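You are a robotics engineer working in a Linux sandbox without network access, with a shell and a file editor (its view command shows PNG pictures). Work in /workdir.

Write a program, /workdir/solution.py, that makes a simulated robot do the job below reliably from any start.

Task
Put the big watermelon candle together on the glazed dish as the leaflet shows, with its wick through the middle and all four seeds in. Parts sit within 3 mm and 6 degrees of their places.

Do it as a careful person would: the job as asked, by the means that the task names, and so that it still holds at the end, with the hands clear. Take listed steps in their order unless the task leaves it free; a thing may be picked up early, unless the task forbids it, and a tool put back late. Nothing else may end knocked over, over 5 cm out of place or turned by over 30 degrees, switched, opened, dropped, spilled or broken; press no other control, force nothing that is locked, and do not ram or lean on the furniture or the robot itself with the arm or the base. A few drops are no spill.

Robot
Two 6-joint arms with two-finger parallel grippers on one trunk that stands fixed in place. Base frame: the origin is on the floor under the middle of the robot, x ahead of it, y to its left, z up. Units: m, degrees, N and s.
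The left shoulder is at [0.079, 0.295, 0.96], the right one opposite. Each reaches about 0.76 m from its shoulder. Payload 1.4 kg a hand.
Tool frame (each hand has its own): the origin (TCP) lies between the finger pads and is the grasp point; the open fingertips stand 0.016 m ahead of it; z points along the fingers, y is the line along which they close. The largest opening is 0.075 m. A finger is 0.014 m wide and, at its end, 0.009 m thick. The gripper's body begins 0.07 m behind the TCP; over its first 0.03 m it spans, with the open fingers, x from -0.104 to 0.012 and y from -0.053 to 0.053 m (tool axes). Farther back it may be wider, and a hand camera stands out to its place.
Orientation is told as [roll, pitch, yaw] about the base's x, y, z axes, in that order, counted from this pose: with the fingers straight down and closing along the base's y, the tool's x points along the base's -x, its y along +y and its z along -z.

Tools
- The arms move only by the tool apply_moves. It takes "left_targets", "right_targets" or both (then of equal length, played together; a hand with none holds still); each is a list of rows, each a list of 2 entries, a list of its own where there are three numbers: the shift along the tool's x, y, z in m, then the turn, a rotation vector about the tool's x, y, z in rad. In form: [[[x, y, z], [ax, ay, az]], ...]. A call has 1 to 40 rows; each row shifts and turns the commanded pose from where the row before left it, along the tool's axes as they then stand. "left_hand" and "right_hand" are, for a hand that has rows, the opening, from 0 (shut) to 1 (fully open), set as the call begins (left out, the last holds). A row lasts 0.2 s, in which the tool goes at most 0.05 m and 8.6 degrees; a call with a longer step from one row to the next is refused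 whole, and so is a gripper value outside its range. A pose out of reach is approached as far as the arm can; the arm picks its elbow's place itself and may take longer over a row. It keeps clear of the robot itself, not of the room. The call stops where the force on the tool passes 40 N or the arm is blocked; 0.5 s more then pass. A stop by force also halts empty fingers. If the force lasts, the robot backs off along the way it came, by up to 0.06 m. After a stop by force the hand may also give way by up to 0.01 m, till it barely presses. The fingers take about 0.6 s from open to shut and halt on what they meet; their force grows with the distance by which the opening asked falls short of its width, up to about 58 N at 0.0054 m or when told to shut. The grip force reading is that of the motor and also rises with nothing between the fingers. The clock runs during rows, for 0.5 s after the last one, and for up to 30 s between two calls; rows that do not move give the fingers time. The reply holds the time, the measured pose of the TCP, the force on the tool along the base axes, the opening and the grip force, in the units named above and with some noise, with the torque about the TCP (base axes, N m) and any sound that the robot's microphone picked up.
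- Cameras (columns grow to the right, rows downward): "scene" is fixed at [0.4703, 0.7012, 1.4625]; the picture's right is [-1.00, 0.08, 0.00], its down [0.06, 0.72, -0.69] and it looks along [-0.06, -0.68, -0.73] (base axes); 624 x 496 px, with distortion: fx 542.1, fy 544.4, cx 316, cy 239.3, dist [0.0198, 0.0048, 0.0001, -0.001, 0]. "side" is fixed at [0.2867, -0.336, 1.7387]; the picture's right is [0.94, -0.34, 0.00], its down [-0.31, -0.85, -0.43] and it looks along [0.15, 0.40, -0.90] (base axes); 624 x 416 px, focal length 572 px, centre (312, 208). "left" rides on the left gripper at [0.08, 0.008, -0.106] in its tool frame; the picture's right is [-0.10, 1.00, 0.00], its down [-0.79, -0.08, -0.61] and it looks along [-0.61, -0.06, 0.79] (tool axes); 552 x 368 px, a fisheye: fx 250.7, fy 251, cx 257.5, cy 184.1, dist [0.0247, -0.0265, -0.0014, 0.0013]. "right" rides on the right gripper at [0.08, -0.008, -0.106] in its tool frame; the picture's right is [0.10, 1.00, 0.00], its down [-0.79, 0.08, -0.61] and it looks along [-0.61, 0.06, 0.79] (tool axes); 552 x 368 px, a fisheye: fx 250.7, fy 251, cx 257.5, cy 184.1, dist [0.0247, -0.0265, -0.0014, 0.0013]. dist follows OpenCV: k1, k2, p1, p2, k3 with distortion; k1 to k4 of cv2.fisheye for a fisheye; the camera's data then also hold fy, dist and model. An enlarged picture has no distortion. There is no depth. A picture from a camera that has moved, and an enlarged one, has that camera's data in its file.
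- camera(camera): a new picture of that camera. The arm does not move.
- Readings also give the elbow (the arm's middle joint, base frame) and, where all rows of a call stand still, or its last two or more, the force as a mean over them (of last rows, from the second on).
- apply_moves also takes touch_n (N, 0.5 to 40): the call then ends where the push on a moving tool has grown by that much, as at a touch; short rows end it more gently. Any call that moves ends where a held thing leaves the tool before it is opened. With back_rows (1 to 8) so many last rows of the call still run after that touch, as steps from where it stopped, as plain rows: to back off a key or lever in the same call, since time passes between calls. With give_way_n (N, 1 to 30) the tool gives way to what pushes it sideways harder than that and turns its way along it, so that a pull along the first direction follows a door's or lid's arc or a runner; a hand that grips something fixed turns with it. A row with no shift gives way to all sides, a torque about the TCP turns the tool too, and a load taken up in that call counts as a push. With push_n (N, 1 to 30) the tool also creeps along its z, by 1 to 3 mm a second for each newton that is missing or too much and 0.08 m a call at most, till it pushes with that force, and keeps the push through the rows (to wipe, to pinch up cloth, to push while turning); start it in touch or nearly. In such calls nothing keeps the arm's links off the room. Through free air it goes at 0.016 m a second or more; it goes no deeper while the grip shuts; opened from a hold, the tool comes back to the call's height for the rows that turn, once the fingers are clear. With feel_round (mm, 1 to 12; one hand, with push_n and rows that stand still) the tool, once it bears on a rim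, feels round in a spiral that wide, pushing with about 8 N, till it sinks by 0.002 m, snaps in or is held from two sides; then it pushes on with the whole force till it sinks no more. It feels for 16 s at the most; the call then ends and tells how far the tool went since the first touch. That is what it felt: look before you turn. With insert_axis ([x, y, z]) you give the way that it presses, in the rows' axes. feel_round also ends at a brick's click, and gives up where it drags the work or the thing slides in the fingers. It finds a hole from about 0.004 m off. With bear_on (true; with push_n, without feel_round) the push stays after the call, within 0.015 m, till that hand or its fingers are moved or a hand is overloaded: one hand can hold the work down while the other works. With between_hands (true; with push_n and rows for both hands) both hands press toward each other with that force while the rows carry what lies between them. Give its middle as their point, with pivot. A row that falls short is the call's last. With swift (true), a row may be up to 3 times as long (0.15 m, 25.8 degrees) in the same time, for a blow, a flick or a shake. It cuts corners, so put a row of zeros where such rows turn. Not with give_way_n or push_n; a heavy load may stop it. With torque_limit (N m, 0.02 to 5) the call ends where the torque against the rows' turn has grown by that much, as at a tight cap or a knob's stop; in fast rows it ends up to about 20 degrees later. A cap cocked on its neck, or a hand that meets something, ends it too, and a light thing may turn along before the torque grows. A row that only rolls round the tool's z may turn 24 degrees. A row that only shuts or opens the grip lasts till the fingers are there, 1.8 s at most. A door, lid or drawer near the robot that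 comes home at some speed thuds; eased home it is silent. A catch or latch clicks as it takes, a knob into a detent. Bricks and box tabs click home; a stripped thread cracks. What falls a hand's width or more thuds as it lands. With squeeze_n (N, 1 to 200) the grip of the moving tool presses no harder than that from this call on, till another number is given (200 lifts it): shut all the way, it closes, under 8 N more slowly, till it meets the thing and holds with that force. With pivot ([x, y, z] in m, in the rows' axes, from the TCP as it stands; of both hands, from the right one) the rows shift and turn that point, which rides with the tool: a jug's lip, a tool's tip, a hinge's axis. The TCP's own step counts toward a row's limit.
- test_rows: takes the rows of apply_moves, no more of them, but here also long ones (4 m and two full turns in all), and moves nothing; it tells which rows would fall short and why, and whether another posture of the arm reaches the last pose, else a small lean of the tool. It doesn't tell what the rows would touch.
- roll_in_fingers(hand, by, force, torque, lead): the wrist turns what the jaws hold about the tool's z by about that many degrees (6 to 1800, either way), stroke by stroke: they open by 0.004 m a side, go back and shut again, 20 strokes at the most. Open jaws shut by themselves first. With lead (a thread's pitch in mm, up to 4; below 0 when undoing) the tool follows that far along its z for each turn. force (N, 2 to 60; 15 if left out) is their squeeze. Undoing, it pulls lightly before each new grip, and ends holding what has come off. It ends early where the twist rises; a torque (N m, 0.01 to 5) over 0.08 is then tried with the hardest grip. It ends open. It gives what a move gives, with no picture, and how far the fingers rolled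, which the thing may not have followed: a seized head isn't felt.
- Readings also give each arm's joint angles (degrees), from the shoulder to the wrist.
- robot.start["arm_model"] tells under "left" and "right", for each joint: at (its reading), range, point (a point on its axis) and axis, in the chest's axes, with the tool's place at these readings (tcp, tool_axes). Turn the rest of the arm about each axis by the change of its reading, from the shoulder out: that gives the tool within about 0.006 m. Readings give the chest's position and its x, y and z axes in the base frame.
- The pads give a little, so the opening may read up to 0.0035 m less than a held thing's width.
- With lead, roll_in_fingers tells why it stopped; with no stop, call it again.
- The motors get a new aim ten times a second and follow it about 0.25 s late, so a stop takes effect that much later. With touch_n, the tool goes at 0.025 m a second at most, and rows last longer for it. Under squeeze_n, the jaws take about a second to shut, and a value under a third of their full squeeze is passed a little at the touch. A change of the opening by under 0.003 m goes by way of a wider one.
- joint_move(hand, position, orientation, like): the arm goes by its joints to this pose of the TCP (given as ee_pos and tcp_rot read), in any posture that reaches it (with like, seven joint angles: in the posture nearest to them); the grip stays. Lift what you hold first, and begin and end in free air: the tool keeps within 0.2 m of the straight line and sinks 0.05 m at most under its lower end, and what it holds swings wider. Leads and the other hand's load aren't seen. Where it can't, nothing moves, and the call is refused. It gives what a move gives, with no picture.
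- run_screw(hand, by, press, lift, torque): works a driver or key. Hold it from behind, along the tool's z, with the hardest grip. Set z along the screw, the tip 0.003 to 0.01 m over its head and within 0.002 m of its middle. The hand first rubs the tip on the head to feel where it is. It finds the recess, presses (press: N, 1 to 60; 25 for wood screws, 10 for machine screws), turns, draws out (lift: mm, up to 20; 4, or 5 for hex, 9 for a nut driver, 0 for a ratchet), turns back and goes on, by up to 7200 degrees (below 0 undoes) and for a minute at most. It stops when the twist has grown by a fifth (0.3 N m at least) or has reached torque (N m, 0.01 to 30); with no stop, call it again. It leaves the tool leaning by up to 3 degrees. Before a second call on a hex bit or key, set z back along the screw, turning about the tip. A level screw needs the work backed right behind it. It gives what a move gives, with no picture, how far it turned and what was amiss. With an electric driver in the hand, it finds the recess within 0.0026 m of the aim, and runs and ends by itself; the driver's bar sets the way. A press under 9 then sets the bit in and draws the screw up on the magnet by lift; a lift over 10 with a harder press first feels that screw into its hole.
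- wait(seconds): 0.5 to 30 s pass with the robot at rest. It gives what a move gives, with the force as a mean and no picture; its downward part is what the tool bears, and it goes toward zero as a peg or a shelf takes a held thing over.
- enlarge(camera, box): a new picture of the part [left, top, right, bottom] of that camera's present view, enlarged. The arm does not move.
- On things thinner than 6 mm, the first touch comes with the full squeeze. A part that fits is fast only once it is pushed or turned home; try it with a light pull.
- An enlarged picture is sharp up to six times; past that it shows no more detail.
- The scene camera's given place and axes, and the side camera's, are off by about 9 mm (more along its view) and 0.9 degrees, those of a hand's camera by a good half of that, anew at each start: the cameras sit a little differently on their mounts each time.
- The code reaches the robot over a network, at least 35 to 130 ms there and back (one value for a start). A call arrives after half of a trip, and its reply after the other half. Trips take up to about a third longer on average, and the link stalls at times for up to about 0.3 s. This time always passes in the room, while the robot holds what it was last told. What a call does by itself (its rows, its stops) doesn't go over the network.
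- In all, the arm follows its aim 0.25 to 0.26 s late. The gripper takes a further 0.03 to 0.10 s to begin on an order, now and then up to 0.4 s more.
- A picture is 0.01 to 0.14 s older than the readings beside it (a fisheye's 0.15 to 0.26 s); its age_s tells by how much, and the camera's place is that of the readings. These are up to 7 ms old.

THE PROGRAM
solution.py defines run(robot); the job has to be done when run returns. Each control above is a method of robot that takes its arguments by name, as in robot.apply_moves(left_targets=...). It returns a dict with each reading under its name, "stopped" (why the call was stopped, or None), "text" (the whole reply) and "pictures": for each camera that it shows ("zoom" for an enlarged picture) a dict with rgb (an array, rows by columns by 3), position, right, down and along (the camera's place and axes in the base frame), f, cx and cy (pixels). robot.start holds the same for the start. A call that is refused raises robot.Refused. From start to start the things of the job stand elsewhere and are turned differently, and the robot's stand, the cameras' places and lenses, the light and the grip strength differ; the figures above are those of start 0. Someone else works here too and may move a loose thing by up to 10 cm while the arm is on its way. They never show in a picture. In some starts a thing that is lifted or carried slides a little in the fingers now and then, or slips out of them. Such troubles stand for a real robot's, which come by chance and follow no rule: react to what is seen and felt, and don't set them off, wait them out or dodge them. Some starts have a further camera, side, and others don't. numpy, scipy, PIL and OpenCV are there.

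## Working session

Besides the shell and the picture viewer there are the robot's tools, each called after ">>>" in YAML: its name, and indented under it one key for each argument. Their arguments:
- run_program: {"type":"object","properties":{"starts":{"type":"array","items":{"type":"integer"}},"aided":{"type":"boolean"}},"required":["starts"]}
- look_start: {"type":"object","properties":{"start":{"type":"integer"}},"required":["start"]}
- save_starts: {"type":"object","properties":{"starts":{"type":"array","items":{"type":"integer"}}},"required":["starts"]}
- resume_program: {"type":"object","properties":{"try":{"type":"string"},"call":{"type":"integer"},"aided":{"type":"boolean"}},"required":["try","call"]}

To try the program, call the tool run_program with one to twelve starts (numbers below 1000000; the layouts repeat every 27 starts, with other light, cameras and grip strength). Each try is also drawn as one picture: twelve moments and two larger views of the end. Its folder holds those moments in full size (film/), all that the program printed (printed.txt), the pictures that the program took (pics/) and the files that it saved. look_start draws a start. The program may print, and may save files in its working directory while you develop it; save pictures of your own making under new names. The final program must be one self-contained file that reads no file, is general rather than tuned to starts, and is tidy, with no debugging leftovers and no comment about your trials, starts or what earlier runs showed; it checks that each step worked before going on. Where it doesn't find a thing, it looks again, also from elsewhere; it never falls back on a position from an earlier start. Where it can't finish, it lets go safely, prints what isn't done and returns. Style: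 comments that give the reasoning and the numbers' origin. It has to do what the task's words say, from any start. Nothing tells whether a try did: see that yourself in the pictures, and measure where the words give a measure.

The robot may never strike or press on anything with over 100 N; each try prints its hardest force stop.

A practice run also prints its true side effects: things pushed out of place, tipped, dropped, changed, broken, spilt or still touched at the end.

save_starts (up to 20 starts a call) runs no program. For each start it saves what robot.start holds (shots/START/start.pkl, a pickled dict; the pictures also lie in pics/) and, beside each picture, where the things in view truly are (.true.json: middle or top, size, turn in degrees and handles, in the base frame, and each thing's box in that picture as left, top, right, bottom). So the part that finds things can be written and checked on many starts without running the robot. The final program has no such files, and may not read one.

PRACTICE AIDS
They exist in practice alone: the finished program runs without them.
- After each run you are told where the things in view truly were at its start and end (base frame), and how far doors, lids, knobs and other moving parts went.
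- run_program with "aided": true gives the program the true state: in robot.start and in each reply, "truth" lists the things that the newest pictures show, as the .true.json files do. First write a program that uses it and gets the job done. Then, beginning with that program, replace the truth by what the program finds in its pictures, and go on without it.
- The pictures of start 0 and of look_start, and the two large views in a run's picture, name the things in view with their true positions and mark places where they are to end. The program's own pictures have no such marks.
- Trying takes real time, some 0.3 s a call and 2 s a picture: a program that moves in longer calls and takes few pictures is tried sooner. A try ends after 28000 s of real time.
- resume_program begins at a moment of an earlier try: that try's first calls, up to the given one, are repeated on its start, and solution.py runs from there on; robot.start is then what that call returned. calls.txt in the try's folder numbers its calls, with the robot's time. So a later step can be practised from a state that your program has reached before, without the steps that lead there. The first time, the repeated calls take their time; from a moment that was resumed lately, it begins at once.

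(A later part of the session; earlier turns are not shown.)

```bash
cd /workdir; cat src/i_hands.py src/e_room.py
```

```text
# ---------------------------------------------------------------------------------------------
# Taking and putting
# ---------------------------------------------------------------------------------------------

PADS = shift(z=12.5 * MM)  # where the pads bear on a part
SQUEEZE = {RIND: 25, PITH: 25, WICK: 10, HEART: 25, SEED: 30}
SLOW_SQUEEZE = 6  # under 8 N, the fingers shut slowly
# How far off its aim a part may land, in mm. The heart's funnel will centre the wick.
LANDING = {RIND: 0.9, PITH: 0.9, WICK: 2.0, HEART: 0.9}


class Hands:
    def __init__(self, room, arms, eyes):
        self.room, self.arms, self.eyes = room, arms, eyes

    def go(self, arm, goal):
        """Takes an arm to a pose in free air; the other arm first gets out of its way."""
        for other in self.arms:
            if other is not arm:
                self.park(other)
        self._travel(arm, goal)

    def park(self, arm):
        if not is_parked(arm):
            self._travel(arm, PARKING[arm.hand])

    def _travel(self, arm, goal):
        for q in Planner(self.room, self.arms, arm.held).route(arm, goal, arm.opening):
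            arm.glide(q)

    def look(self, arm):
        """A wide picture. It renews the calibration here, and shows if anything has been moved."""
        picture = arm.look()
        self.eyes.take_bearings(arm, picture, arm.links)
        self.eyes.follow_dish(picture)
        for part in self.room.parts[1:]:
            if part.base is None and not part.lost and self.eyes.is_gone(part, picture):
                part.lost = True
        return picture

    def views(self, point, distance, count, *tried):
        """Brings a hand's camera to look at the point from one side after another."""
        for arm, tool in Planner(self.room, self.arms).viewpoints(point, distance, count, tried):
            if arm.opening < MAX_OPENING - 5 * MM:
                arm.open_to(MAX_OPENING)
            self.go(arm, tool)
            yield arm

    # Taking

    def _refit(self, part, picture, spread, reach, enough=0.55):
        """Measures again a part that is at rest."""
        fit = self.eyes.fit_again(part, picture, spread, reach)
        if fit.support < enough:
            part.checked = False
            raise Trouble(f"the {part.shape.name} is not where it was seen")
        return fit

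    def _close_in(self, part, hold):
        """Brings the open fingers round a part, aiming by pictures from over it and from there."""
        arm, eyes = hold.arm, self.eyes
        grounded = self.room.over_ground(part.pose @ hold.grip) < 2 * MM

        def aim():
            tool = part.pose @ hold.grip
            return raised(tool, grounded * (1 * MM - self.room.over_ground(tool)))

        rise = part.top + HOVER - lowest_tip(aim())
        self.go(arm, raised(aim(), rise))
        self.look(arm)
        for other in self.room.parts:
            if other.lost:
                raise Trouble(f"the {other.shape.name} is no longer where it was")
        # From so low a hand, the board may hide too much of the part to measure it better.
        in_view = eyes.share_in_view(part, arm.camera) > 0.45
        if in_view:
            fit = self._refit(part, arm.zoom(part.solid, 8 * MM), eyes.at_rest(part, 4), 5 * MM)
            part.pose = fit.pose
        if Planner(self.room, self.arms, part).clearance(arm, aim(), hold.opening) < -1.5 * MM:
            raise Trouble(f"the fingers have no room round the {part.shape.name} as it is now seen")
        arm.settle(raised(aim(), rise), TIPS, within(3, 8, 3))
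        arm.settle(aim(), TIPS, within(2.2, 3 if grounded else 1.5, 2.5))
        if in_view:
            doubt = fit.covariance + np.diag(spread_of(0.6, 0.3, 0.2) ** 2)  # as the hand has moved
            # In the hand's shadow, fewer of its edges show.
            part.pose = self._refit(part, arm.zoom(part.solid, 6 * MM), doubt, 2.5 * MM, 0.4).pose
            arm.settle(aim(), TIPS, within(2.7, 3 if grounded else 1.8, 3))
        if grounded:
            arm.sink_till_borne(0.8 * DEG, 2)

    def take(self, part, hold):
        arm, hold = hold.arm, Planner(self.room, self.arms, part).widened(hold)
        arm.take_aim()
        arm.open_to(hold.opening)
        part.checked = False  # should the grip fail, it is looked at anew
        self._close_in(part, hold)
        least = hold.width  # of which the pads give up to 3.5 mm
        if part.shape is SEED and not is_upright(part.pose):
            # It is a wedge: fast fingers would make it shoot out, and slow ones may roll it.
            arm.open_to(0, SLOW_SQUEEZE)
            least = SEED.NARROWEST
        arm.open_to(0, SQUEEZE[part.shape])
        if not max(0.4 * MM, least - 4.5 * MM) < arm.opening < hold.width + 3 * MM:
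            raise Trouble(f"the fingers shut to {arm.opening / MM:.1f} mm on the {part.shape.name}")
        # The pads centre and square the part; along them it stays as it was seen.
        off = gap(PADS, inverse(arm.tool) @ part.pose @ hold.grip @ PADS) * [1, 0, 1, 0, 1, 0]
        arm.held, arm.in_hand = part, nudged(PADS, off) @ inverse(hold.grip @ PADS)
        arm.empty_below = max(0.3 * MM, 0.4 * arm.opening)
        # Straight up till it is out of whatever it stood in.
        around = [other.top for other in self.room.round_about(part, DISH, RIND, PITH, WICK, HEART)]
        part.base = None
        arm.rise(max(0.02, max(around, default=0) + 0.01 - part.solid[:, 2].min()))
        if hold.exact:
            self._check_held(arm, arm.zoom(carry(arm.tool @ arm.in_hand, part.shape.solid), 8 * MM), True)

    def _check_held(self, arm, picture, jolted):
        """Measures how the part lies in the fingers, in which it may slide and swing."""
        part = arm.held
        part.pose = arm.tool @ arm.in_hand
        if part.shape is SEED:
            part.pose = shift(*self._seed_slide(part, picture, jolted)) @ part.pose
        else:
            part.pose = self._fit_held(arm, picture)
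        arm.in_hand = inverse(arm.tool) @ part.pose

    def _seed_slide(self, seed, picture, jolted):
        """The grip or a touch may shift a seed by a millimetre; otherwise it can only slide down."""
        if jolted and self.eyes.is_askew(seed, picture):
            raise Trouble("the seed has turned in the fingers")
        seen = self.eyes.seed_shift(seed, picture)
        if seen is None:
            return np.zeros(3)
        if length(seen) > (1.5 if jolted else 0.8) * MM and seen[2] < 0:
            return -UP * length(seen) / max(0.4, -unit(seen)[2])
        if length(seen) > 2.5 * MM:
            raise Trouble("the seed sits askew in the fingers")
        return seen * jolted

    def _fit_held(self, arm, picture):
        part = arm.held
        # It slides along the pads and swings about them, a rim also across them. The wick's
        # little disc tells its distance too poorly to show a slide.
        pads = arm.tool @ PADS
        slide = 0.1 * MM if part.shape is WICK else 1.5 * MM
        spread = covariance_along(pads, [slide, 0.5 * MM, slide, 2.5 * DEG, 3 * DEG, 1.5 * DEG])
        lever = np.eye(6)
        lever[:3, 3:] = np.cross(np.eye(3), part.pose[:3, 3] - pads[:3, 3]).T
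        spread = lever @ spread @ lever.T
        fit = self.eyes.fit(part, picture, spread, 4 * MM)
        if fit.support < 0.7:  # it may have slid much farther than it usually does
            wide = self.eyes.fit(part, picture, 16 * spread, 10 * MM)
            fit = wide if wide.support > max(0.65, fit.support + 0.05) else fit
        if fit.support < 0.4:
            raise Trouble(f"the {part.shape.name} is not in the fingers as it was")
        return fit.pose

    # Putting

    def _line_up(self, arm, end, height, base, seat, jolted):
        """Holds the part over its seat on the base, and gives where one picture shows that to be."""
        part, foot = arm.held, arm.in_hand[:3, 3]
        arm.settle(raised(end, height) @ inverse(arm.in_hand), foot, within(2.5, 3, 2.5))
        part.pose = arm.tool @ arm.in_hand
        picture = arm.zoom(np.vstack([part.solid, base.solid]), 3 * MM)
        self._check_held(arm, picture, jolted)
        end = self._refit(base, picture, self.eyes.at_rest(base, 3), 4 * MM).pose @ seat
        if part.shape is not SEED:
            arm.settle(raised(end, height) @ inverse(arm.in_hand), foot, within(1.2, 3, 2))
        return end

    @staticmethod
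    def _swing_in(arm, end):
        """Sets a seed well into its pocket, to drop the rest; gives how far over the end it is.

        The pocket has less play than the joints scatter. So the seed is first brought, by as
        many steps as it takes, onto the arc along which the shoulder alone will swing it in.
        """
        def height():
            return gap(end, arm.tool @ arm.in_hand)[2]

        # The arc is slanted. It crosses the pocket's axis where the chamfers end, 1.7 mm down,
        # and is begun 4 mm over the heart.
        q = arm.joints(raised(end, 4.8 * MM) @ inverse(arm.in_hand))
        way = jacobian(lambda q: arm.calibration.tool(q) @ arm.in_hand, q)[:3, 1]
        arm.settle(arm.calibration.tool(q + 5.7 * MM / way[2] * SHOULDER), arm.in_hand[:3, 3],
                   within(0.55, 2.2, 2.5, way), tries=16)
        for _ in range(2):
            if height() > 3.3 * MM:
                arm.sink(max(arm.RUN_UP, (2.0 * MM - height()) / way[2]))
        return height()

    @staticmethod
    def _lower(arm, end, allowed):
        """Lowers the part till it bears; gives how far over the end it then is.

        The forces read are too rough to feel so light a touch. But the joints are soft: when the
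        part bears, the hand stays behind its command. The last two millimetres are left to the
        shoulder alone, as other joints would go on after the touch and drag the part.
        """
        def miss(turn=0.0):
            return gap(end, arm.calibration.tool(arm.links + turn * SHOULDER) @ arm.in_hand)[:3]

        def reaches(goal):
            arm.step(goal, arm.in_hand[:3, 3], within(0.5, 1.5, 1.5), free=False)
            return gap(goal, arm.tool)[2] < 6 * MM

        goal = end @ inverse(arm.in_hand)
        for height in np.array([40, 12]) * MM:
            if miss()[2] > height + 8 * MM and not reaches(raised(goal, height)):
                return miss()[2]
        for tries_left in (3, 2, 1, 0):
            if not reaches(arm.calibration.tool(arm.joints(goal) - 0.3 * DEG * SHOULDER)):
                return miss()[2]
            way = miss(DEG) - miss()
            landing = miss() - way * miss()[2] / way[2]
            if not tries_left or length(landing) < allowed * (1.6 - 0.2 * tries_left):
                break
            reaches(raised(goal, 10 * MM))  # the joints scatter, so another go may land better
        arm.sink_till_borne(1.1 * DEG, 4)
        return miss()[2]

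    def put(self, arm, end, rise, base):
        """Puts the part into the candle, coming down by the rise."""
        part, seat = arm.held, inverse(base.pose) @ end
        self.go(arm, raised(end, rise) @ inverse(arm.in_hand))
        slid = 0.0
        for along in (0, 0.7, -0.7):  # a picture leaves a seed's place along the pads so far open
            end = self._line_up(arm, end, rise, base, seat, jolted=along != 0)
            if part.shape is SEED:
                short = self._swing_in(arm, raised(end, slid) @ shift(x=along * MM))
                # If it seems to bear over the heart's top, it has slid down in the fingers.
                slid = np.clip(slid + short - (HEART.height - SEED.seat), slid, 2 * MM)
            else:
                short = self._lower(arm, end, LANDING[part.shape] * MM)
            print("  short", round(short / MM, 1), gap(end, arm.tool @ arm.in_hand) / spread_of(1, 1, 1))
            # Whatever a part can catch on is 5 mm or more over its seat; the wick may have slid.
            if short < (12 if part.shape is WICK else 3.7) * MM:
                part.base = base
                self.let_go(arm, base.pose @ seat)
                return
            arm.rise(rise - gap(end, arm.tool @ arm.in_hand)[2])
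        raise Trouble(f"the {part.shape.name} stops {short / MM:.0f} mm short of its place")

    def centre(self, heart):
        """Shuts the fingers round the dish's axis, which slides the heart there, and lets go.

        The pith and the rind are drawn along as far as they are off by more than their play.
        """
        off = gap(self.room.dish.pose, heart.pose)[:3] * [1, 1, 0]
        centred = shift(*-off) @ heart.pose
        holds = Planner(self.room, self.arms, heart).holds(HEART, centred, True, unit(off))
        if not holds:
            raise Trouble("the fingers have no room round the heart")
        arm, tool = holds[0].arm, centred @ holds[0].grip
        top = max(part.top for part in self.room.parts if part.base)
        rise = top + HOVER - lowest_tip(tool)
        arm.take_aim()
        arm.open_to(holds[0].opening)
        self.go(arm, raised(tool, rise))
        picture = arm.zoom(np.vstack([heart.solid, self.room.dish.solid]), 3 * MM)
        if not self.eyes.seated_fit(heart, picture):
            raise Trouble("the heart is not where it was seen")
        tool = arm.camera @ inverse(picture.pose) @ tool  # the dish has shown where the hand truly is
        arm.settle(raised(tool, rise), TIPS, within(3, 8, 3))
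        arm.settle(tool, TIPS, within(0.7, 1.5, 2))
        arm.open_to(0, SQUEEZE[HEART] / 2)
        self.room.move(heart, centred)
        self.withdraw(arm, top)

    def put_down(self, arm, end):
        part = arm.held
        self.go(arm, raised(end, HOVER) @ inverse(arm.in_hand))
        arm.settle(raised(end, HOVER) @ inverse(arm.in_hand), arm.in_hand[:3, 3], within(4, 4, 2.5))
        self._lower(arm, end, 5 * MM)
        self.let_go(arm, end)

    def let_go(self, arm, pose):
        part, arm.held = arm.held, None
        part.pose, part.checked = pose, False
        self.withdraw(arm, part.top)

    def withdraw(self, arm, top):
        """Opens the fingers a little, and rises till they are over the height."""
        arm.open_to(arm.opening + 2 * LET_GO + 1 * MM)
        for _ in range(3):
            if lowest_tip(arm.tool) < top + HOVER / 2:
                arm.rise(top + HOVER - lowest_tip(arm.tool))


# ---------------------------------------------------------------------------------------------
# What stands where
# ---------------------------------------------------------------------------------------------

PARKING = {hand: shift(0.28, 0.38 * side, 1.0) @ tool_turn(0, 8 * DEG) for hand, side in SIDE.items()}


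class Part:
    def __init__(self, shape, pose):
        self.shape, self.pose = shape, pose
        self.base = None      # the part that it sits on, once it is in the candle
        self.checked = False  # whether the pose has been measured, not only spotted
        self.doubted = False  # whether that measure rests on too little to build with it
        self.lost = False     # whether it is no longer at the pose
        self.pockets_known = False
        self.seen_from = []   # the camera's pose when it was last recognised

    @property
    def solid(self):
        return carry(self.pose, self.shape.solid)

    @property
    def middle(self):
        return carry(self.pose, self.shape.middle)

    @property
    def top(self):
        return self.solid[:, 2].max()

    def is_in(self, other):
        return self.base is not None and (self.base is other or self.base.is_in(other))

    def is_under(self, other):
        """Whether the other part's middle is within this one's girth."""
        return length(other.middle[:2] - self.middle[:2]) < self.shape.radius

    def posts(self):
        """Upright cylinders that cover it: x, y, radius and top."""
        shape = self.shape
        radius = 2 * MM if shape is WICK else shape.radius
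        if self.lost:  # anywhere within the 10 cm by which it may have been moved
            return [(*self.middle[:2], radius + 0.1, BOARD_TOP + max(shape.height, 2 * radius))]
        if is_upright(self.pose):
            return [(*carry(self.pose, [0, 0, shape.height])[:2], radius, self.top)]
        axis = carry(self.pose, np.linspace([0, 0, 0], [0, 0, shape.height], 7))
        return [(x, y, radius, min(z + radius, self.top)) for x, y, z in axis]


def is_upright(pose):
    """A part across the board's edge leans by some degrees; one that has fallen, by far more."""
    return tilt_of(pose) < 15 * DEG


def beyond(sideways, upward):
    """The distance to a block, from those to its side and its top; below zero inside."""
    return (np.hypot(np.maximum(sideways, 0), np.maximum(upward, 0))
            + np.minimum(np.maximum(sideways, upward), 0))


class Room:
    def __init__(self, board):
        self.board = board                            # the middle of the board's top
        self.leaflet = shift(*board + [LEAFLET_FOOT, 0, TABLE_TOP - BOARD_TOP])  # its foot's line
        self.dish = Part(DISH, shift(*board + DISH_ON_BOARD))
        self.parts = [self.dish]

    def level_at(self, points):
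        """The height of the board or the table under the points."""
        on_board = (np.abs(points[..., :2] - self.board[:2]) < BOARD_HALF).all(-1)
        return np.where(on_board, BOARD_TOP, TABLE_TOP)

    def over_ground(self, tool):
        return lowest_tip(tool) - self.level_at(carry(tool, TIPS))

    def can_stand_at(self, point, play):
        """Whether the ground is at the point's height somewhere within the play round it."""
        near = point + box((-play, play), (-play, play), (0,))
        return (np.abs(self.level_at(near) - point[2]) < 4 * MM).any()

    def posts(self, but=None, lost=True):
        return np.array([post for part in self.parts if part is not but and (lost or not part.lost)
                         for post in part.posts()])

    def round_about(self, part, *shapes):
        """The other parts of these shapes within whose girth this one is."""
        return [other for other in self.parts if other is not part and not other.lost
                and other.shape in shapes and other.is_under(part)]

    def move(self, part, pose):
        """Puts a part at a new pose on the map, along with what sits in it."""
        step = shift(*gap(part.pose, pose)[:2])
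        for other in self.parts:
            if other.is_in(part) or part.shape is HEART and other.shape is WICK and other.base:
                other.pose = step @ other.pose
        part.pose = pose

    def off_board(self, points):
        local = points - self.board
        return beyond((np.abs(local[:, :2]) - BOARD_HALF).max(1), local[:, 2])

    def off_rack(self, points):
        corners = RACK_SOLID[:, :2] + self.board[:2]
        return np.maximum(corners.min(0) - points[..., :2], points[..., :2] - corners.max(0)).max(-1)

    def board_before(self, point, eye):
        """The piece of the board that may hide a point beside it from the eye, if there is one."""
        point, eye = point[:2] - self.board[:2], eye[:2] - self.board[:2]
        if not ((np.abs(point) > BOARD_HALF) & (eye * np.sign(point) < BOARD_HALF)).any():
            return []
        xs, ys = np.clip(point + [[-0.04], [0.04]], -BOARD_HALF, BOARD_HALF).T
        return [box(xs, ys, (0,)) + self.board]

    def bright_lines(self):
        """Solids round the furniture's edges that shine like a wick."""
        (x, y), thin = BOARD_HALF, np.array([-2.5, 2.5]) * MM
        rim = [box(side * x + thin, (low, low + y / 2), thin) for side in (1, -1)
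               for low in np.arange(-2, 2) * y / 2]
        rim += [box((-x, x), side * y + thin, thin) for side in (1, -1)]
        foot = [box((-LEAFLET_LIP, 0.002), (low, low + 0.14), (0, 0.008)) for low in np.arange(-2, 2) * 0.14]
        return ([solid + self.board for solid in rim + [RACK_SOLID]]
                + [carry(self.leaflet, solid) for solid in foot])

    def clearance(self, points, posts):
        """Each point's distance to the furniture and the posts."""
        local, z = points - self.board, points[:, 2]
        x, y, up = carry(inverse(self.leaflet), points).T
        off_leaflet = np.maximum(up * math.cos(LEAFLET_SLOPE)
                                 - (x + LEAFLET_LIP) * math.sin(LEAFLET_SLOPE),
                                 np.abs(y) - LEAFLET_HALF)
        off_posts = beyond(length(points[:, None, :2] - posts[:, :2]) - posts[:, 2],
                           z[:, None] - posts[:, 3])
        return np.minimum.reduce([
            beyond(np.maximum(TABLE_NEAR - local[:, 0], local[:, 1] - TABLE_LEFT), z - TABLE_TOP),
            beyond(self.off_rack(points), local[:, 2] - RACK_SOLID[:, 2].max()),
            local[:, 1] - TABLE_RIGHT, self.off_board(points), off_leaflet, off_posts.min(1)])

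    def free_places(self, part):
        """Well spread places on the board with room for the part and the fingers round it."""
        reach = part.shape.radius if is_upright(part.pose) else part.shape.height / 2 + 0.01
        limit = BOARD_HALF - reach - 0.012
        places = box(*(np.arange(-half, half, 0.012) for half in limit), (0,)) + self.board
        posts = self.posts(but=part)
        room = np.minimum((length(places[:, None, :2] - posts[:, :2]) - posts[:, 2]).min(1),
                          self.off_rack(places) + 0.01)
        places = places[room > reach + 0.024]
        far = [length(places[:, :2] - arm_root(hand)[:2]) for hand in SIDE]
        # Some that both arms reach, and some at each arm's best distance.
        chosen = []
        for cost, count in ((np.maximum(*far), 4), (abs(far[0] - 0.38), 2), (abs(far[1] - 0.38), 2)):
            cost = cost + 0.1 * length(places - part.middle)
            for _ in range(count):
                apart = [i for i in np.argsort(cost)
                         if all(length(places[i] - other) > 0.05 for other in chosen)]
                chosen += [places[i] for i in apart[:1]]
        return chosen
```

```bash
cd /workdir; cat dev/st.py; cat dev/ed.py; cat dev/build.sh dev/resume.sh; cat dev/run_dev.py; cat dev/hooks.py | head -120
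```

```text
from lib import *
import os
half=int(sys.argv[1]); out=[]
fs=sorted(glob.glob('/workdir/runs/03[1-4]*/fit_*seed_seated_fit.pkl'))+sorted(glob.glob('/workdir/runs/028*/fit_*seed_seated_fit.pkl'))
for f in fs[half::2]:
    F=load_fit(f); g=F['guess']; pic=F['pics'][0]
    room=Room(np.array([9,9,BOARD_TOP])); heart=Part(HEART,shift(9,9,g[2,3]-SEED.seat)); seed=Part(SEED,g); seed.base=heart; E=Eyes(room)
    T=[t for t in F['truth'] or [] if 'seed' in t['name'] and t['centre'][2]>.8]
    t=min(T,key=lambda t:abs(wrapped(bearing(g[:,0])/DEG+180-t['yaw'],360))) if T else None
    flat=E.fit(seed,pic,F['spread'],4*MM); res=[]
    for ax,a in (('y',17),('y',-17),('x',13),('x',-13)):
        guess=g@shift(z=6.5*MM)@spin(ax,a*DEG)@shift(z=-4.5*MM)
        fit=E.fit(seed,pic,spread_of(1,0.6,2.5),2*MM,guess); res.append((round(fit.support,2),round(tilt_of(fit.pose)/DEG)))
    out.append((f[14:],t and t['tilt']%180,round(flat.support,2),res,np.round(carry(inverse(g),pic.eye)/MM)))
pickle.dump(out,open(f'/tmp/st{half}.pkl','wb'))
def sub(f,*pairs):
    f='/workdir/src/'+f if '/' not in f else f
    s=open(f).read()
    for a,b in zip(pairs[::2],pairs[1::2]):
        assert a in s,(f,a); s=s.replace(a,b)
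    open(f,'w').write(s)
def between(f,a,b,new):
    f='/workdir/src/'+f if '/' not in f else f
    s=open(f).read(); i=s.index(a); j=s.index(b,i) if b else len(s); open(f,'w').write(s[:i]+new+s[j:])
#!/bin/sh
# build.sh [run_dev.py [extra.py]]: solution.py from the modules, with the hooks if a run file is given
cd /workdir
if [ -n "$1" ]; then cat src/[a-y]_*.py dev/hooks.py dev/$1 ${2:+dev/$2} > solution.py; else cat src/*.py > solution.py; fi
python3 -m py_compile solution.py && wc -l solution.py
# resume.sh run call [extra]
printf 'RESUME = "/workdir/runs/%s/ck_%04d.pkl"\n' $1 $2 > /workdir/dev/run_resume.py
[ -n "$3" ] && cat /workdir/dev/$3 >> /workdir/dev/run_resume.py
cd /workdir; sh dev/build.sh run_dev.py run_resume.py
RESUME = None
_move_one = Job.move_one
def _spy_move(self, shape, base):
    SPY[0].log.write(f"== move {shape.name}\n"); return _move_one(self, shape, base)
Job.move_one = _spy_move
_advance = Job.advance
def _spy_advance(self): checkpoint(self); return _advance(self)
Job.advance = _spy_advance
_survey = Job.survey
def _spy_survey(self):
    pictures = _survey(self)
    if not os.path.exists("survey.pkl"): pickle.dump(dict(pics=[pack(p) for p in pictures], board=self.room.board, truth=TRUTH.get("all")), open("survey.pkl", "wb"))
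    return pictures
Job.survey = _spy_survey
_print = print
def print(*a):
    text = " ".join(map(str, a)); SPY[0].log.write("== " + text + "\n"); SPY[0].log.flush()
    if not text.startswith(" "): _print(CALLS[0], *a)
_drop = Arm.drop
def _spy_drop(self):
    part = _drop(self); print("DROP", part.shape.name, "from dish", (part.pose[:3, 3] - JOB[0].room.dish.pose[:3, 3]) / MM, "in", "<".join(x.name for x in traceback.extract_stack()[-5:-10:-1])); return part
Arm.drop = _spy_drop
JOB = []
def verdict(robot):
    T = robot.camera(camera="scene").get("truth") or []
    dish = [t for t in T if "dish" in t["name"]]
    if not dish: return
    c = np.array(dish[0]["centre"]); out = []; heart = [t for t in T if "heart" in t["name"]]
    for t in T:
        n = [k for k in ("rind", "pith", "wick", "heart", "seed") if k in t["name"]]
        if not n: continue
        z = dict(rind=.771, pith=.780, wick=.796, heart=.789, seed=.817)[n[0]]; d = (np.array(t["centre"]) - c)[:2]; yaw = ""
        if n[0] == "seed" and heart:
            k = round((bearing(d) / DEG - heart[0]["yaw"] - 45) / 90) * 90 + heart[0]["yaw"] + 45
            d = d - .01835 * np.array([math.cos(k * DEG), math.sin(k * DEG)]); yaw = f" y{wrapped(t['yaw'] - k, 360):.0f}"
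        out.append(f"{n[0]} {length(d) / MM:.1f} z{(t['centre'][2] - z) / MM:.0f} t{t['tilt']}{yaw}")
    print("TRUE", " | ".join(out))
import os
@guarded
def run(robot):
    robot = Spy(robot)
    if RESUME: job = restore(RESUME); JOB.append(job)
    else: job = Job(robot); JOB.append(job); job.take_stock()
    try: job.build()
    except Trouble as trouble: print("GIVE UP", trouble)
    job.leave(); print("left:", [shape.name for shape in job.to_do()]); verdict(robot)

# ---- development hooks ----
import pickle, time, sys, traceback
np.set_printoptions(precision=1, suppress=True, linewidth=200)
FITS = []; CALLS = [0]; TRUTH = {}
class Spy:
    def __init__(s, r): SPY.append(s); s.r = r; s.start = r.start; s.Refused = r.Refused; s.log = open("calls.log", "w")
    def __getattr__(s, name):
        def f(**kw):
            CALLS[0] += 1; out = getattr(s.r, name)(**kw)
            if out.get("truth") and out.get("pictures"): TRUTH["now"] = out["truth"]; TRUTH.setdefault("all", []).extend(out["truth"])
            h = "left" if "left_targets" in kw else "right"
            s.log.write(f"{CALLS[0]} {name} {sys._getframe(1).f_code.co_name}<{'<'.join(x.name for x in traceback.extract_stack()[-3:-8:-1])} " + (f"{h} n={len(kw[h + '_targets'])} t={out['time']} p={out[h + '_ee_pos']} F={out[h + '_force']} w={out[h + '_gripper_width']} g={out[h + '_grip_force']} {out['stopped'] or ''} {out.get('sound') or out.get('sounds') or ''}" if name == "apply_moves" else "") + "\n"); s.log.flush()
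            return out
        return f
def overlay(pic, items, text):
    im = np.clip(pic.colours[..., ::-1] * 125, 0, 255).astype(np.uint8).copy()
    im[(cv2.dilate(pic.hidden, np.ones((3, 3))) > 0) & (pic.hidden == 0)] = (0, 200, 200)
    for edges, pose, col in items:
        for e in edges(carry(inverse(pose), pic.eye)):
            if len(e.points):
                uv = pic.pixels(carry(pose, e.points))
                for u in uv[pic.sees(uv)]: im[max(0, int(u[1] - .5)):int(u[1] + 1.5), max(0, int(u[0] - .5)):int(u[0] + 1.5)] = col
    cv2.putText(im, text, (4, 16), 0, .5, (0, 0, 0), 3); cv2.putText(im, text, (4, 16), 0, .5, (255, 255, 255), 1); return im
_fit_init = Fit.__init__
FL = open("fits.log", "w")
def _spy_fit(self, pictures, edges, guess, spread, reach):
    _fit_init(self, pictures, edges, guess, spread, reach)
    st = [x.name for x in traceback.extract_stack()[-2:-8:-1] if x.name != "fit_again"]; fr = sys._getframe(1).f_locals; name = fr["shape"].name if "shape" in fr else ""
    FITS.append(1); tag = f"{CALLS[0]:04d}_{len(FITS):04d}_{name}_{st[1]}"
    FL.write(f"{tag} {st[2]} sup {self.support:.2f} n {self.seen} moved {gap(guess, self.pose) / spread_of(1, 1, 1)} at {self.pose[:3, 3] / MM}\n"); FL.flush()
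    if name and not QUIET[0] and st[1] != "_best_guess":
        cv2.imwrite(f"fit_{tag}.jpg", overlay(pictures[-1], [(edges, guess, (255, 200, 0)), (edges, self.pose, (255, 0, 255))], f"{tag} {self.support:.2f}"))
        pickle.dump(dict(pics=[pack(p) for p in pictures], guess=guess, spread=spread, reach=reach, pose=self.pose, name=name, truth=TRUTH.get("now")), open(f"fit_{tag}.pkl", "wb"))
QUIET = [False]
def pack(p): return dict(p.__dict__, colours=cv2.imencode(".png", np.clip(p.colours * 100 + .5, 0, 255).astype(np.uint8))[1], hidden=cv2.imencode(".png", p.hidden)[1], burnt=cv2.imencode(".png", p.burnt)[1])
Fit.__init__ = _spy_fit
_recognise = Eyes.recognise
def _spy_recognise(self, part, picture, *a):
    guess = part.pose; ok = _recognise(self, part, picture, *a); tag = f"{CALLS[0]:04d}_{len(FITS):04d}_{part.shape.name}_recognise"
    cv2.imwrite(f"fit_{tag}.jpg", overlay(picture, [(part.shape.edges, guess, (255, 200, 0)), (part.shape.edges, part.pose, (255, 0, 255))], f"{tag} {ok:.2f} {tilt_of(part.pose) / DEG:.0f}"))
    pickle.dump(dict(pics=[pack(picture)], guess=guess, pose=part.pose, name=part.shape.name, truth=TRUTH.get("now"), ok=ok), open(f"fit_{tag}.pkl", "wb")); return ok
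Eyes.recognise = _spy_recognise
_seed_shift = Eyes.seed_shift
def _spy_shift(seed, picture):
    d = _seed_shift(seed, picture); tag = f"{CALLS[0]:04d}_{len(FITS):04d}_seed_shift"; pose = seed.pose if d is None else shift(*d) @ seed.pose
    text = "none" if d is None else f"{-np.sign(d[2]) * length(d) / MM:.1f}"; FL.write(f"{tag} {text}\n")
    cv2.imwrite(f"fit_{tag}.jpg", overlay(picture, [(SEED.edges, seed.pose, (255, 200, 0)), (SEED.edges, pose, (255, 0, 255))], f"{tag} {text}"))
    pickle.dump(dict(pics=[pack(picture)], guess=seed.pose, pose=pose, name="seed", truth=TRUTH.get("now")), open(f"fit_{tag}.pkl", "wb")); return d
Eyes.seed_shift = staticmethod(_spy_shift)
_land = Arm._land
LANDS = []
def _spy_land(self, commands, start, end, learning):
    q0, leads = self.q, self.leads.copy(); _land(self, commands, start, end, learning)
    LANDS.append(dict(call=CALLS[0], hand=self.hand, q0=q0, start=start, end=end, q=self.q, leads=leads, learning=max(learning), held=self.held and self.held.shape.name))
    SPY[0].log.write("     turn " + " ".join(f"{a / DEG:5.1f}" for a in end - start) + " miss " + " ".join(f"{a / DEG:5.2f}" for a in self.q - end) + f" mm {gap(tool_at(self.hand, end), tool_at(self.hand, self.q))[:3] / MM}\n")
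Arm._land = _spy_land
SPY = []
def guarded(f):
    def run(robot):
        try: f(robot)
        except Exception as e:
            print("EXC", repr(e), "at call", CALLS[0], "<".join(f"{x.name}:{x.lineno}" for x in traceback.extract_tb(e.__traceback__)[::-1][:6]))
        pickle.dump(LANDS, open("lands.pkl", "wb"))
    return run
import io
class _P(pickle.Pickler):
    def persistent_id(s, o):
        if isinstance(o, Spy): return "robot"
        if isinstance(o, (Shape, type)):
            for k, v in globals().items():
                if v is o and k[0] != "_" and (isinstance(o, Shape) or o.__module__ == Shape.__module__): return k
class _U(pickle.Unpickler):
    def persistent_load(s, k): return SPY[0] if k == "robot" else globals()[k]
def checkpoint(job, tag=""):
    with open(f"ck_{CALLS[0]:04d}{tag}.pkl", "wb") as f: _P(f).dump((job, CALLS[0], TRUTH.get("now")))
def restore(path):
    job, CALLS[0], TRUTH["now"] = _U(open(path, "rb")).load(); return job
Part.doubted = False
```

```bash
cd /workdir; cat src/f_planner.py
```

```text
# ---------------------------------------------------------------------------------------------
# Choosing holds and ways
# ---------------------------------------------------------------------------------------------

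HEADINGS = np.arange(24) * 15 * DEG
PITCH_STEP, STEEPEST = 7.5 * DEG, 56 * DEG
FINGER_ROOM = 8 * MM  # between each open finger and the part
LET_GO = 4 * MM       # how far each finger opens to let go
# Nearer than this to the stand that carries the arms, or to what is on it, rows fall short.
STAND_FRONT, STAND_TOP, TRUNK_FRONT = 0.17, 0.875, 0.12
HOVER = 12 * MM       # how far the fingertips stay over a part while the camera checks it


def standing_at(place, turn, shape):
    """The pose with this attitude in which the shape rests with its middle over the place."""
    pose = turn.copy()
    pose[:3, 3] = place - carry(turn, shape.middle) + turn[:3, 3]
    return raised(pose, place[2] - carry(pose, shape.solid)[:, 2].min())


def is_parked(arm):
    return length(gap(arm.tool, PARKING[arm.hand])[:3]) < 0.06


# A way to hold a part. The grip is the tool's pose in the part's frame; the style is the same for
# grips that differ only in their heading. Only an exact hold can take a part into the candle.
Hold = collections.namedtuple("Hold", "arm grip width opening style exact cost")


class Planner:
    """Weighs moves in the room as it stands, leaving out the part that is to be moved."""

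    DETOUR = 5.0  # what putting a part down on the way costs, in the units of strain()

    def __init__(self, room, arms, part=None):
        self.room, self.arms, self.part = room, arms, part
        self.posts = room.posts(but=part)
        self.known = {}

    def clearance(self, arm, tool, opening, load=None):
        """The least distance of the gripper, and the points of its load, from anything."""
        middles, radii = gripper_balls(opening)
        if load is not None:
            middles, radii = np.vstack([middles, load]), np.append(radii, np.zeros(len(load)))
        points = carry(tool, middles)
        other = carry(PARKING["left" if arm.hand == "right" else "right"], [-0.02, 0, -0.1])
        free = np.minimum(self.room.clearance(points, self.posts), length(points - other) - 0.15)
        q = arm.calibration.joints(tool) if tool[0, 3] < 0.4 else None
        if q is not None:  # the robot keeps clear of itself by the pose that it reads
            x, _, z = carry(tool_at(arm.hand, q), middles).T
            free = np.minimum.reduce([free, beyond(x - STAND_FRONT, z - STAND_TOP), x - TRUNK_FRONT])
        return (free - radii).min()

    @staticmethod
    def joint_strain(arm, tool):
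        """Grows toward the joints' limits and a straight elbow, where leads find no room."""
        q = arm.calibration.joints(tool)
        if q is None:
            return math.inf
        margins = np.minimum(q - JOINT_LOW, JOINT_HIGH - q) / DEG - [0, 0, 12, 0, 0, 0]
        if margins.min() < 4:
            return math.inf
        return np.sum((np.maximum(0, [12, 12, 29, 12, 12, 12] - margins) / [6, 6, 9, 6, 6, 6]) ** 2)

    def strain(self, arm, tool, opening, rise):
        """The cost of coming down by the rise to this pose; 1 is a small drawback."""
        key = (arm.hand, round(opening, 3), round(rise, 2), (np.round(tool, 4) + 0.0).tobytes())
            cost = self.joint_strain(arm, tool)
            if cost < math.inf:
                cost = max(cost, self.joint_strain(arm, raised(tool, rise + 0.005)))
            if cost < math.inf:
                # The pose itself may be tight by design; a little higher it should not be.
                tight, above = (self.clearance(arm, raised(tool, up), opening) for up in (0, 5 * MM))
                lean = math.pi - tilt_of(tool)
                cost += ((max(0, 5 * MM - above) / (2 * MM)) ** 2 + (lean / (28 * DEG)) ** 2
                         if tight > -0.3 * MM and lean < 65 * DEG else math.inf)
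                # What has failed once is better tried in another way.
                cost += sum(3 * math.exp(-np.sum((gap(tool, other) / spread_of(50, 80, 20)) ** 2))
                            for other in arm.mishaps)
            self.known[key] = cost

    # Holds

    @staticmethod
    def grip(heading, pitch, point, tip_height, lean=0.0):
        """The tool's pose in a part's frame with the pads on the line up from the point."""
        tool = tool_turn(heading, pitch)
        # The fingertips lean toward the part's axis.
        tool = nudged(tool, np.append(np.zeros(3), lean * np.cross(UP, unit(point))))
        # The middle of the pad's area on the part moves to its back edge as the tool leans.
        tool[:3, 3] = point - carry(tool, [3 * MM * math.sin(pitch), 0, 12.5 * MM])
        return raised(tool, tip_height - lowest_tip(tool))

    def _grips(self, shape, pose, only_exact):
        """Grips across the part's axis: the grip, its width, its style, and its cost (0 if exact)."""
        upright, least_lean = is_upright(pose), -1.0
        if upright:
            headings = HEADINGS - (bearing(pose[:, 0]) if shape.is_round else 0)
            depths = {shape.depth: 0.0}  # each with its cost
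            if shape is SEED and pose[2, 3] < BOARD_TOP - 4 * MM:
                depths[5 * MM] = 1.0  # beside the board, it stands out over that by only 7 mm
        else:  # the fingers close along the one level line across the axis
            level = np.cross(UP, pose[:3, 2]) @ pose[:3, :3]
            headings = bearing(level) + np.array([-90, 90]) * DEG
            depths = {k * shape.depth: 1.0 for k in (1, 2, 3) if k * shape.depth < 0.65 * shape.height}
            if shape is SEED and abs(pose[2, 0]) < 0.55:
                # On its flank, its tip is a millimetre high. The fingertips' lower corners have to
                # be near its middle while the upper ones leave its foot free, which takes a steep
                # lean. Beside the board, the fingers' backs would then lie on the board's edge.
                depths, least_lean = {13 * MM: 4.0} if pose[2, 3] > BOARD_TOP else {}, 42 * DEG
        for heading, (depth, cost) in itertools.product(headings, depths.items()):
            if upright and shape is SEED and abs(math.sin(heading)) > 0.1:
                # Off its flats it can be held lengthwise; askew, it tends to shoot out.
                cost = 1.0 if not 0.3 < abs(math.sin(heading)) < 0.99 else 8.0
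            for notch in shape.notches if not (cost and only_exact) else ():
                turn = tool_turn(heading, notch * PITCH_STEP)
                if least_lean < math.pi - tilt_of(pose @ turn) < STEEPEST:
                    for side, (point, width) in enumerate(shape.grips(turn[:3, 1])):
                        yield (self.grip(heading, notch * PITCH_STEP, point, shape.height - depth,
                                         shape.lean), width, (notch, side), cost)

    def _rough_grips(self, shape, pose):
        """Grips at the middle of a fallen part from any side, only to bring it nearer."""
        solid, middle = carry(pose, shape.solid), carry(pose, shape.middle)
        for askew, notch in itertools.product(HEADINGS, range(8)):
            tool = tool_turn(bearing(pose[:, 2]) + askew, notch * PITCH_STEP)
            closing, across = tool[:3, 1], solid @ tool[:3, 1]
            if shape is not WICK and np.ptp(across) < MAX_OPENING - 12 * MM:
                # As the hand leans, the fingertips come to bear with their back corners.
                corner = [TIP_HALF_WIDTH * math.sin(2 * notch * PITCH_STEP), 0, FINGER_TIP]
                tool[:3, 3] = (middle + closing * ((across.max() + across.min()) / 2 - middle @ closing)
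                               - carry(tool, corner) - 6 * MM * UP)
                # A squeeze askew turns the part. A seed is held best by its ends, which are parallel.
                cost = 3 + 12 * abs(math.sin(2 * askew)) + 3 * (shape is SEED) * math.cos(askew) ** 2
                yield inverse(pose) @ tool, np.ptp(across), None, cost

    def holds(self, shape, pose, only_exact=False, along=None):
        """The holds that can be taken of a shape at this pose, the best first.

        If a way is given, those are preferred whose fingers close along it.
        """
        grips = list(self._grips(shape, pose, only_exact))
        if not is_upright(pose):
            grips += self._rough_grips(shape, pose)
        top, holds = carry(pose, shape.solid)[:, 2].max(), []
        for grip, width, style, cost in grips:
            tool, exact = pose @ grip, cost == 0
            if shape is SEED and exact:  # at this pitch the camera sees best how it lies in the fingers
                cost += ((style[0] * PITCH_STEP - 5 * DEG) / (15 * DEG)) ** 2
            if along is not None:
                cost += 20 * (1 - (tool[:3, 1] @ along) ** 2)
            if not is_upright(pose):
                # Low things are taken with the fingertips on the ground. A lying seed always is,
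                # as its tip is only a millimetre high.
                lift = 0.5 * MM - self.room.over_ground(tool)
                if lift > 8 * MM:
                    continue
                if lift > 0 or shape is SEED:
                    tool, cost = raised(tool, lift), cost + abs(lift) / (3 * MM)
            for arm in self.arms:
                # What lies beside the board may leave the fingers less room.
                for room in (FINGER_ROOM, 4.5 * MM)[:1 + int(pose[2, 3] < BOARD_TOP - 2 * MM)]:
                    opening = min(MAX_OPENING, width + 2 * room)
                    strain = self.strain(arm, tool, opening, top + HOVER - lowest_tip(tool))
                    if strain < math.inf:
                        holds.append(Hold(arm, inverse(pose) @ tool, width, opening, style, exact,
                                          cost + strain + (room < FINGER_ROOM)))
        holds.sort(key=lambda hold: hold.cost)
        if shape.is_round and is_upright(pose):  # here the headings differ in little but their cost
            seen = collections.Counter()
            holds = [hold for hold in holds if not seen.update([(hold.arm, hold.style)])
                     and seen[hold.arm, hold.style] <= 2]
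        return holds

    def widened(self, hold):
        """The hold with the fingers farther open if there is room, for a part that falls at a touch."""
        tool, opening = self.part.pose @ hold.grip, hold.opening + 8 * MM * (self.part.shape in (SEED, WICK))
        narrow, wide = (self.strain(hold.arm, tool, each, HOVER) for each in (hold.opening, opening))
        return hold._replace(opening=opening) if wide < narrow + 0.1 else hold

    # Transfers

    def _best(self, holds, ends, rise, weight=1.0, limit=math.inf):
        """The cheapest (cost, hold, end) of the holds and the (pose, cost) ends."""
        best = (limit, None, None)
        for hold, (end, cost) in itertools.product(holds, ends):
            cost += hold.cost
            if cost < best[0]:
                cost += weight * self.strain(hold.arm, end @ hold.grip, hold.width + 2 * LET_GO, rise)
                if cost < best[0]:
                    best = (cost, hold, end)
        return best

    def finish(self, pose, goals, rise):
        """Straight into the candle, where strain counts double as it needs the finest aim."""
        holds = self.holds(self.part.shape, pose, only_exact=True) if is_upright(pose) else []
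        return self._best(holds, goals(pose), rise, 2.0)

    def _turned(self, place, attitude):
        return [standing_at(place, spin("z", turn) @ attitude, self.part.shape) for turn in HEADINGS]

    @staticmethod
    def _tilted(pose, tilt):
        """The pose's attitude, tipped in its own upright plane till it has the tilt."""
        axis = unit(np.cross(UP, pose[:3, 2]))
        return nudged(pose, np.append(np.zeros(3), axis * (tilt - tilt_of(pose))))

    def _standing(self, pose):
        """The attitude in which the part is stood up from this pose.

        So near the ground as a seed is, the hand has room to turn by only 82 degrees; the seed
        rights itself from 19.
        """
        return self._tilted(pose, 8 * DEG if self.part.shape is SEED and not is_upright(pose) else 0)

    def _erect(self, pose, place):
        holds = [hold for hold in self.holds(self.part.shape, pose) if hold.style]
        return self._best(holds, [(end, 0) for end in self._turned(place, self._standing(pose))], HOVER)

    def transfer(self, goals, rise):
        """The next move of the part: the hold, the pose to take it to, and if that is a goal.

        goals(pose) lists the (pose, cost) ends in the candle for the part at that pose, which are
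        come down to by the rise. A part that no single hold takes there, or only a poor one, or
        whose pose is in doubt, is first put down where it can be seen and taken better.
        """
        shape, pose = self.part.shape, self.part.pose
        cost, hold, end = self.finish(pose, (lambda _: []) if self.part.doubted else goals, rise)
        if cost < self.DETOUR + 3:
            return hold, end, True
        holds, places, ends = self.holds(shape, pose), self.room.free_places(self.part), []
        for place in places:
            # A part that has fallen is not held as well, so it is not carried far.
            onward, way = None, 15 * length(place - self.part.middle) * (not is_upright(pose))
            for stop in self._turned(place, self._standing(pose)):
                if onward is None or not shape.is_round:
                    onward = self.finish(stop, goals, rise)[0]
                # Where the candle is not reached from there either, a further stop will follow.
                ends.append((stop, self.DETOUR + way + min(onward, 30 + 20 * length(place - self.room.board))))
        detour = self._best([each for each in holds if each.style], ends, HOVER, limit=cost)
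        if detour[1] is None and hold is None and not is_upright(pose):
            # It can't be stood up from where it is: lay it down where and how it can be.
            lying = self._tilted(pose, shape.lying_tilt(pose))
            ends = [(stop, self._erect(stop, place)[0] + 15 * length(place - self.part.middle))
                    for place in places[::2] for stop in self._turned(place, lying)[::2]]
            detour = self._best(holds, ends, HOVER)
        if detour[1] is not None:
            return detour[1], detour[2], False
        if hold is None:
            self.part.checked = False  # perhaps it lies otherwise than it seemed to
            raise Trouble(f"there is no way to take the {shape.name}")
        return hold, end, True

    def aside(self, arm):
        """Where the part in the arm's fingers is best put down, as it is or standing."""
        shape, pose = self.part.shape, arm.tool @ arm.in_hand
        hold = Hold(arm, inverse(arm.in_hand), arm.opening, arm.opening, None, False, 0.0)
        attitudes = [(self._standing(pose), 0), (self._tilted(pose, shape.lying_tilt(pose)), 20)]
        ends = [(end, cost) for place in self.room.free_places(self.part)
                for attitude, cost in attitudes for end in self._turned(place, attitude)]
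        end = self._best([hold], ends, HOVER)[2]
        if end is None:
            raise Trouble(f"there is no place to put the {shape.name} down")
        return end

    # Ways

    def viewpoints(self, point, distance, count, tried):
        """Arms and poses that look at a point from different sides, the easiest first.

        With the point on the tool's axis, the camera sees it clear of the fingers. Places near
        to the cameras' poses that were tried already count as harder.
        """
        options = []
        leans = [(0, 0), (15, 0)] + list(itertools.product((30, 45, 60), (0, 90, -90)))
        for arm, heading, (pitch, roll) in itertools.product(self.arms, HEADINGS[::2], leans):
            tool = (shift(*point) @ tool_turn(heading, pitch * DEG) @ spin("z", roll * DEG)
                    @ shift(z=-distance))
            # A steep view sees behind things; a hand that has to lean gets it by rolling over.
            eye = (tool @ arm.calibration.mount)[:3, 3]
            cost = (self.strain(arm, tool, MAX_OPENING, 0) + (math.acos(unit(eye - point)[2]) / (30 * DEG)) ** 2
                    + 4 * length(gap(arm.tool, tool) * [1, 1, 1, 0.1, 0.1, 0.1]) + is_parked(arm)
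                    + 4 * any(length(eye - camera[:3, 3]) < 0.08 for camera in tried))
            if cost < math.inf and self.clearance(arm, tool, MAX_OPENING) > 0.015:
                options.append((cost, arm, tool, eye))
        eyes = []
        for _, arm, tool, eye in sorted(options, key=lambda option: option[0]):
            if len(eyes) < count and all(length(eye - other) > 0.08 for other in eyes):
                eyes.append(eye)
                yield arm, tool

    @staticmethod
    def _via(arm, tool, height, pull):
        """Joints for about this pose at a height, drawn toward the shoulder as far as is needed."""
        inward = unit((arm_root(arm.hand) - tool[:3, 3]) * [1, 1, 0])
        tool = raised(tool, max(0, height - tool[2, 3]))
        for more in np.arange(0, 0.2, 0.005):
            q = arm.calibration.joints(shift(*inward * (pull + more)) @ tool)
            if q is not None and q[2] > ELBOW_KINK + 25 * DEG:  # a straighter arm follows poorly
                return np.clip(q, JOINT_LOW + 4 * DEG, JOINT_HIGH - 4 * DEG)
        return None

    def route(self, arm, goal, opening):
        """Joint angles to pass on the lowest way to the goal that keeps 2 cm from everything.

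        Low, because a part that slips out of the fingers should not fall far.
        """
        load = None
        if arm.held:
            solid = arm.held.shape.solid
            load = carry(arm.in_hand, solid[::6 if len(solid) > 50 else 1])

        def room_along(start, end):
            shares = np.linspace(0, 1, 2 + int(np.abs(end - start).max() / (2 * DEG)))
            return min(self.clearance(arm, arm.calibration.tool(start + share * (end - start)),
                                      opening, load) for share in shares)

        def exits(q, height):
            """Where to rise to from an end of the way, coming hardly nearer to anything."""
            least = min(room_along(q, q), 0.01) - 4 * MM
            vias = [self._via(arm, arm.calibration.tool(q), height, pull) for pull in (0, 0.04, -0.04, 0.09)]
            return [via for via in vias if via is not None and room_along(via, via) > 0.02
                    and room_along(q, via) > least]

        start, end = arm.links, arm.joints(goal)
        if room_along(start, end) > (3 * MM if np.abs(end - start).max() < 3 * DEG else 0.025):
            return [end]
        for height in np.arange(min(arm.tool[2, 3], goal[2, 3]) + 0.015, 1.06, 0.015):
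            for vias in itertools.product(exits(start, height)[:2], exits(end, height)[:2]):
                if room_along(*vias) > 0.02:
                    return [q for q, near in zip(vias, (start, end))
                            if np.abs(q - near).max() > 0.5 * DEG] + [end]
        raise Trouble(f"there is no free way for the {arm.hand} arm")
```

```bash
cd /workdir/runs/034_start28; cat printed.txt | head -30; grep -n "==" calls.log | tail -40 | cut -c1-170; ls ck_* | tr '\n' ' '
```

```text
64 DROP rind from dish [124.9 254.7  46.7] in _land<_spy_land<glide<_travel<go
64 the rind slipped out of the fingers
126 DROP pith from dish [-35.8 157.5  34.5] in _land<_spy_land<glide<_travel<go
126 the pith slipped out of the fingers
291 not in place: seed
428 left: []
429 TRUE rind 2.2 z0 t0 | pith 1.0 z0 t0 | wick 1.0 z0 t0 | heart 1.0 z0 t0 | seed 0.2 z0 t0 y1 | seed 1.2 z0 t0 y0 | seed 0.9 z0 t0 y1 | seed 0.8 z0 t0 y1
261:==   pith ('0.74', array([-0.1, -0.5, -0. , -0. ,  0. , -0. ]))
269:== move wick
304:==   short -0.9 [ 0.7 -0.5 -0.9  0.3  0.4 -0.6]
309:==   wick ('0.93', array([-0.5, -0.1, -0. ,  0.2,  0.1, -0. ]))
310:== move heart
361:==   short 0.6 [ 0.3  0.   0.6 -1.7  0.7  0.5]
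366:==   heart ('0.91', array([ 0.2, -0.7, -0. , -0. , -0. ,  0.7]))
367:==   wick ('0.93', array([-0.4, -1.5, -0. ,  0.2,  0.2, -0. ]))
405:== move seed
440:==   short 0.4 [-0.9 -0.7  0.4 -0.9  0.8  1.8]
445:==   seed None
451:==   seed ('0.67', array([-1.3,  2.5,  0. , -0. , -0. ,  9.2]))
456:==   seed None
464:==   seed None
465:== not in place: seed
473:==   wick ('1.00', array([-0.7, -0.6, -0. ,  0.2,  0.2, -0. ]))
474:==   heart ('0.70', array([ 0.1, -0.5,  0. , -0.2,  0. , -0.2]))
475:== move seed
506:==   short 2.4 [-0.6  0.4  2.4  0.3  0.8 -0.6]
511:==   seed ('0.89', array([-0.6, -0.3,  0. , -0.1,  0. ,  1.4]))
512:== move seed
553:==   short 3.0 [-0.  -0.1  3.  -0.6  1.1  0.4]
558:==   seed ('0.85', array([-0.2, -0.1, -0. , -0. ,  0. , -1.5]))
559:== move seed
596:==   short -0.3 [-0.9 -2.1 -0.3 -1.3  1.3  1.9]
601:==   seed ('0.90', array([-0.3,  0.1,  0. , -0.1,  0.1,  0.4]))
602:== move seed
644:==   short 0.3 [-0.5 -1.1  0.3 -0.6  1.5  1.4]
649:==   seed ('0.93', array([ 0.2,  0.3,  0. ,  0. , -0. , -1.6]))
657:==   heart ('0.95', array([ 0.4, -0. ,  0.1,  0.3, -0.4,  0.1]))
684:==   heart ('0.93', array([ 0.1,  0.9,  0.1,  0.5, -0.4,  0. ]))
689:==   wick ('1.00', array([ 0.3,  0.8,  0.1,  0.2,  0.2, -0. ]))
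690:==   seed None
691:==   seed ('0.89', array([-0.8, -0. ,  0. , -0.6,  0.4,  1.1]))
692:==   seed ('0.76', array([ 0.6, -0.5,  0. , -0.9,  0.5, -0.4]))
693:==   seed None
698:==   seed ('0.86', array([ 0.7,  0. ,  0.3, -0.7,  0.5, -0.6]))
699:==   seed ('0.88', array([ 0.3, -0.6, -0.1, -0.3,  0.1,  0.5]))
702:== left: []
704:== TRUE rind 2.2 z0 t0 | pith 1.0 z0 t0 | wick 1.0 z0 t0 | heart 1.0 z0 t0 | seed 0.2 z0 t0 y1 | seed 1.2 z0 t0 y0 | seed 0.9 z0 t0 y1 | seed 0.8 z0 t0 y1
ck_0051.pkl ck_0064.pkl ck_0113.pkl ck_0126.pkl ck_0167.pkl ck_0196.pkl ck_0228.pkl ck_0291.pkl ck_0297.pkl ck_0319.pkl ck_0346.pkl ck_0371.pkl ck_0399.pkl ck_0427.pkl 
```

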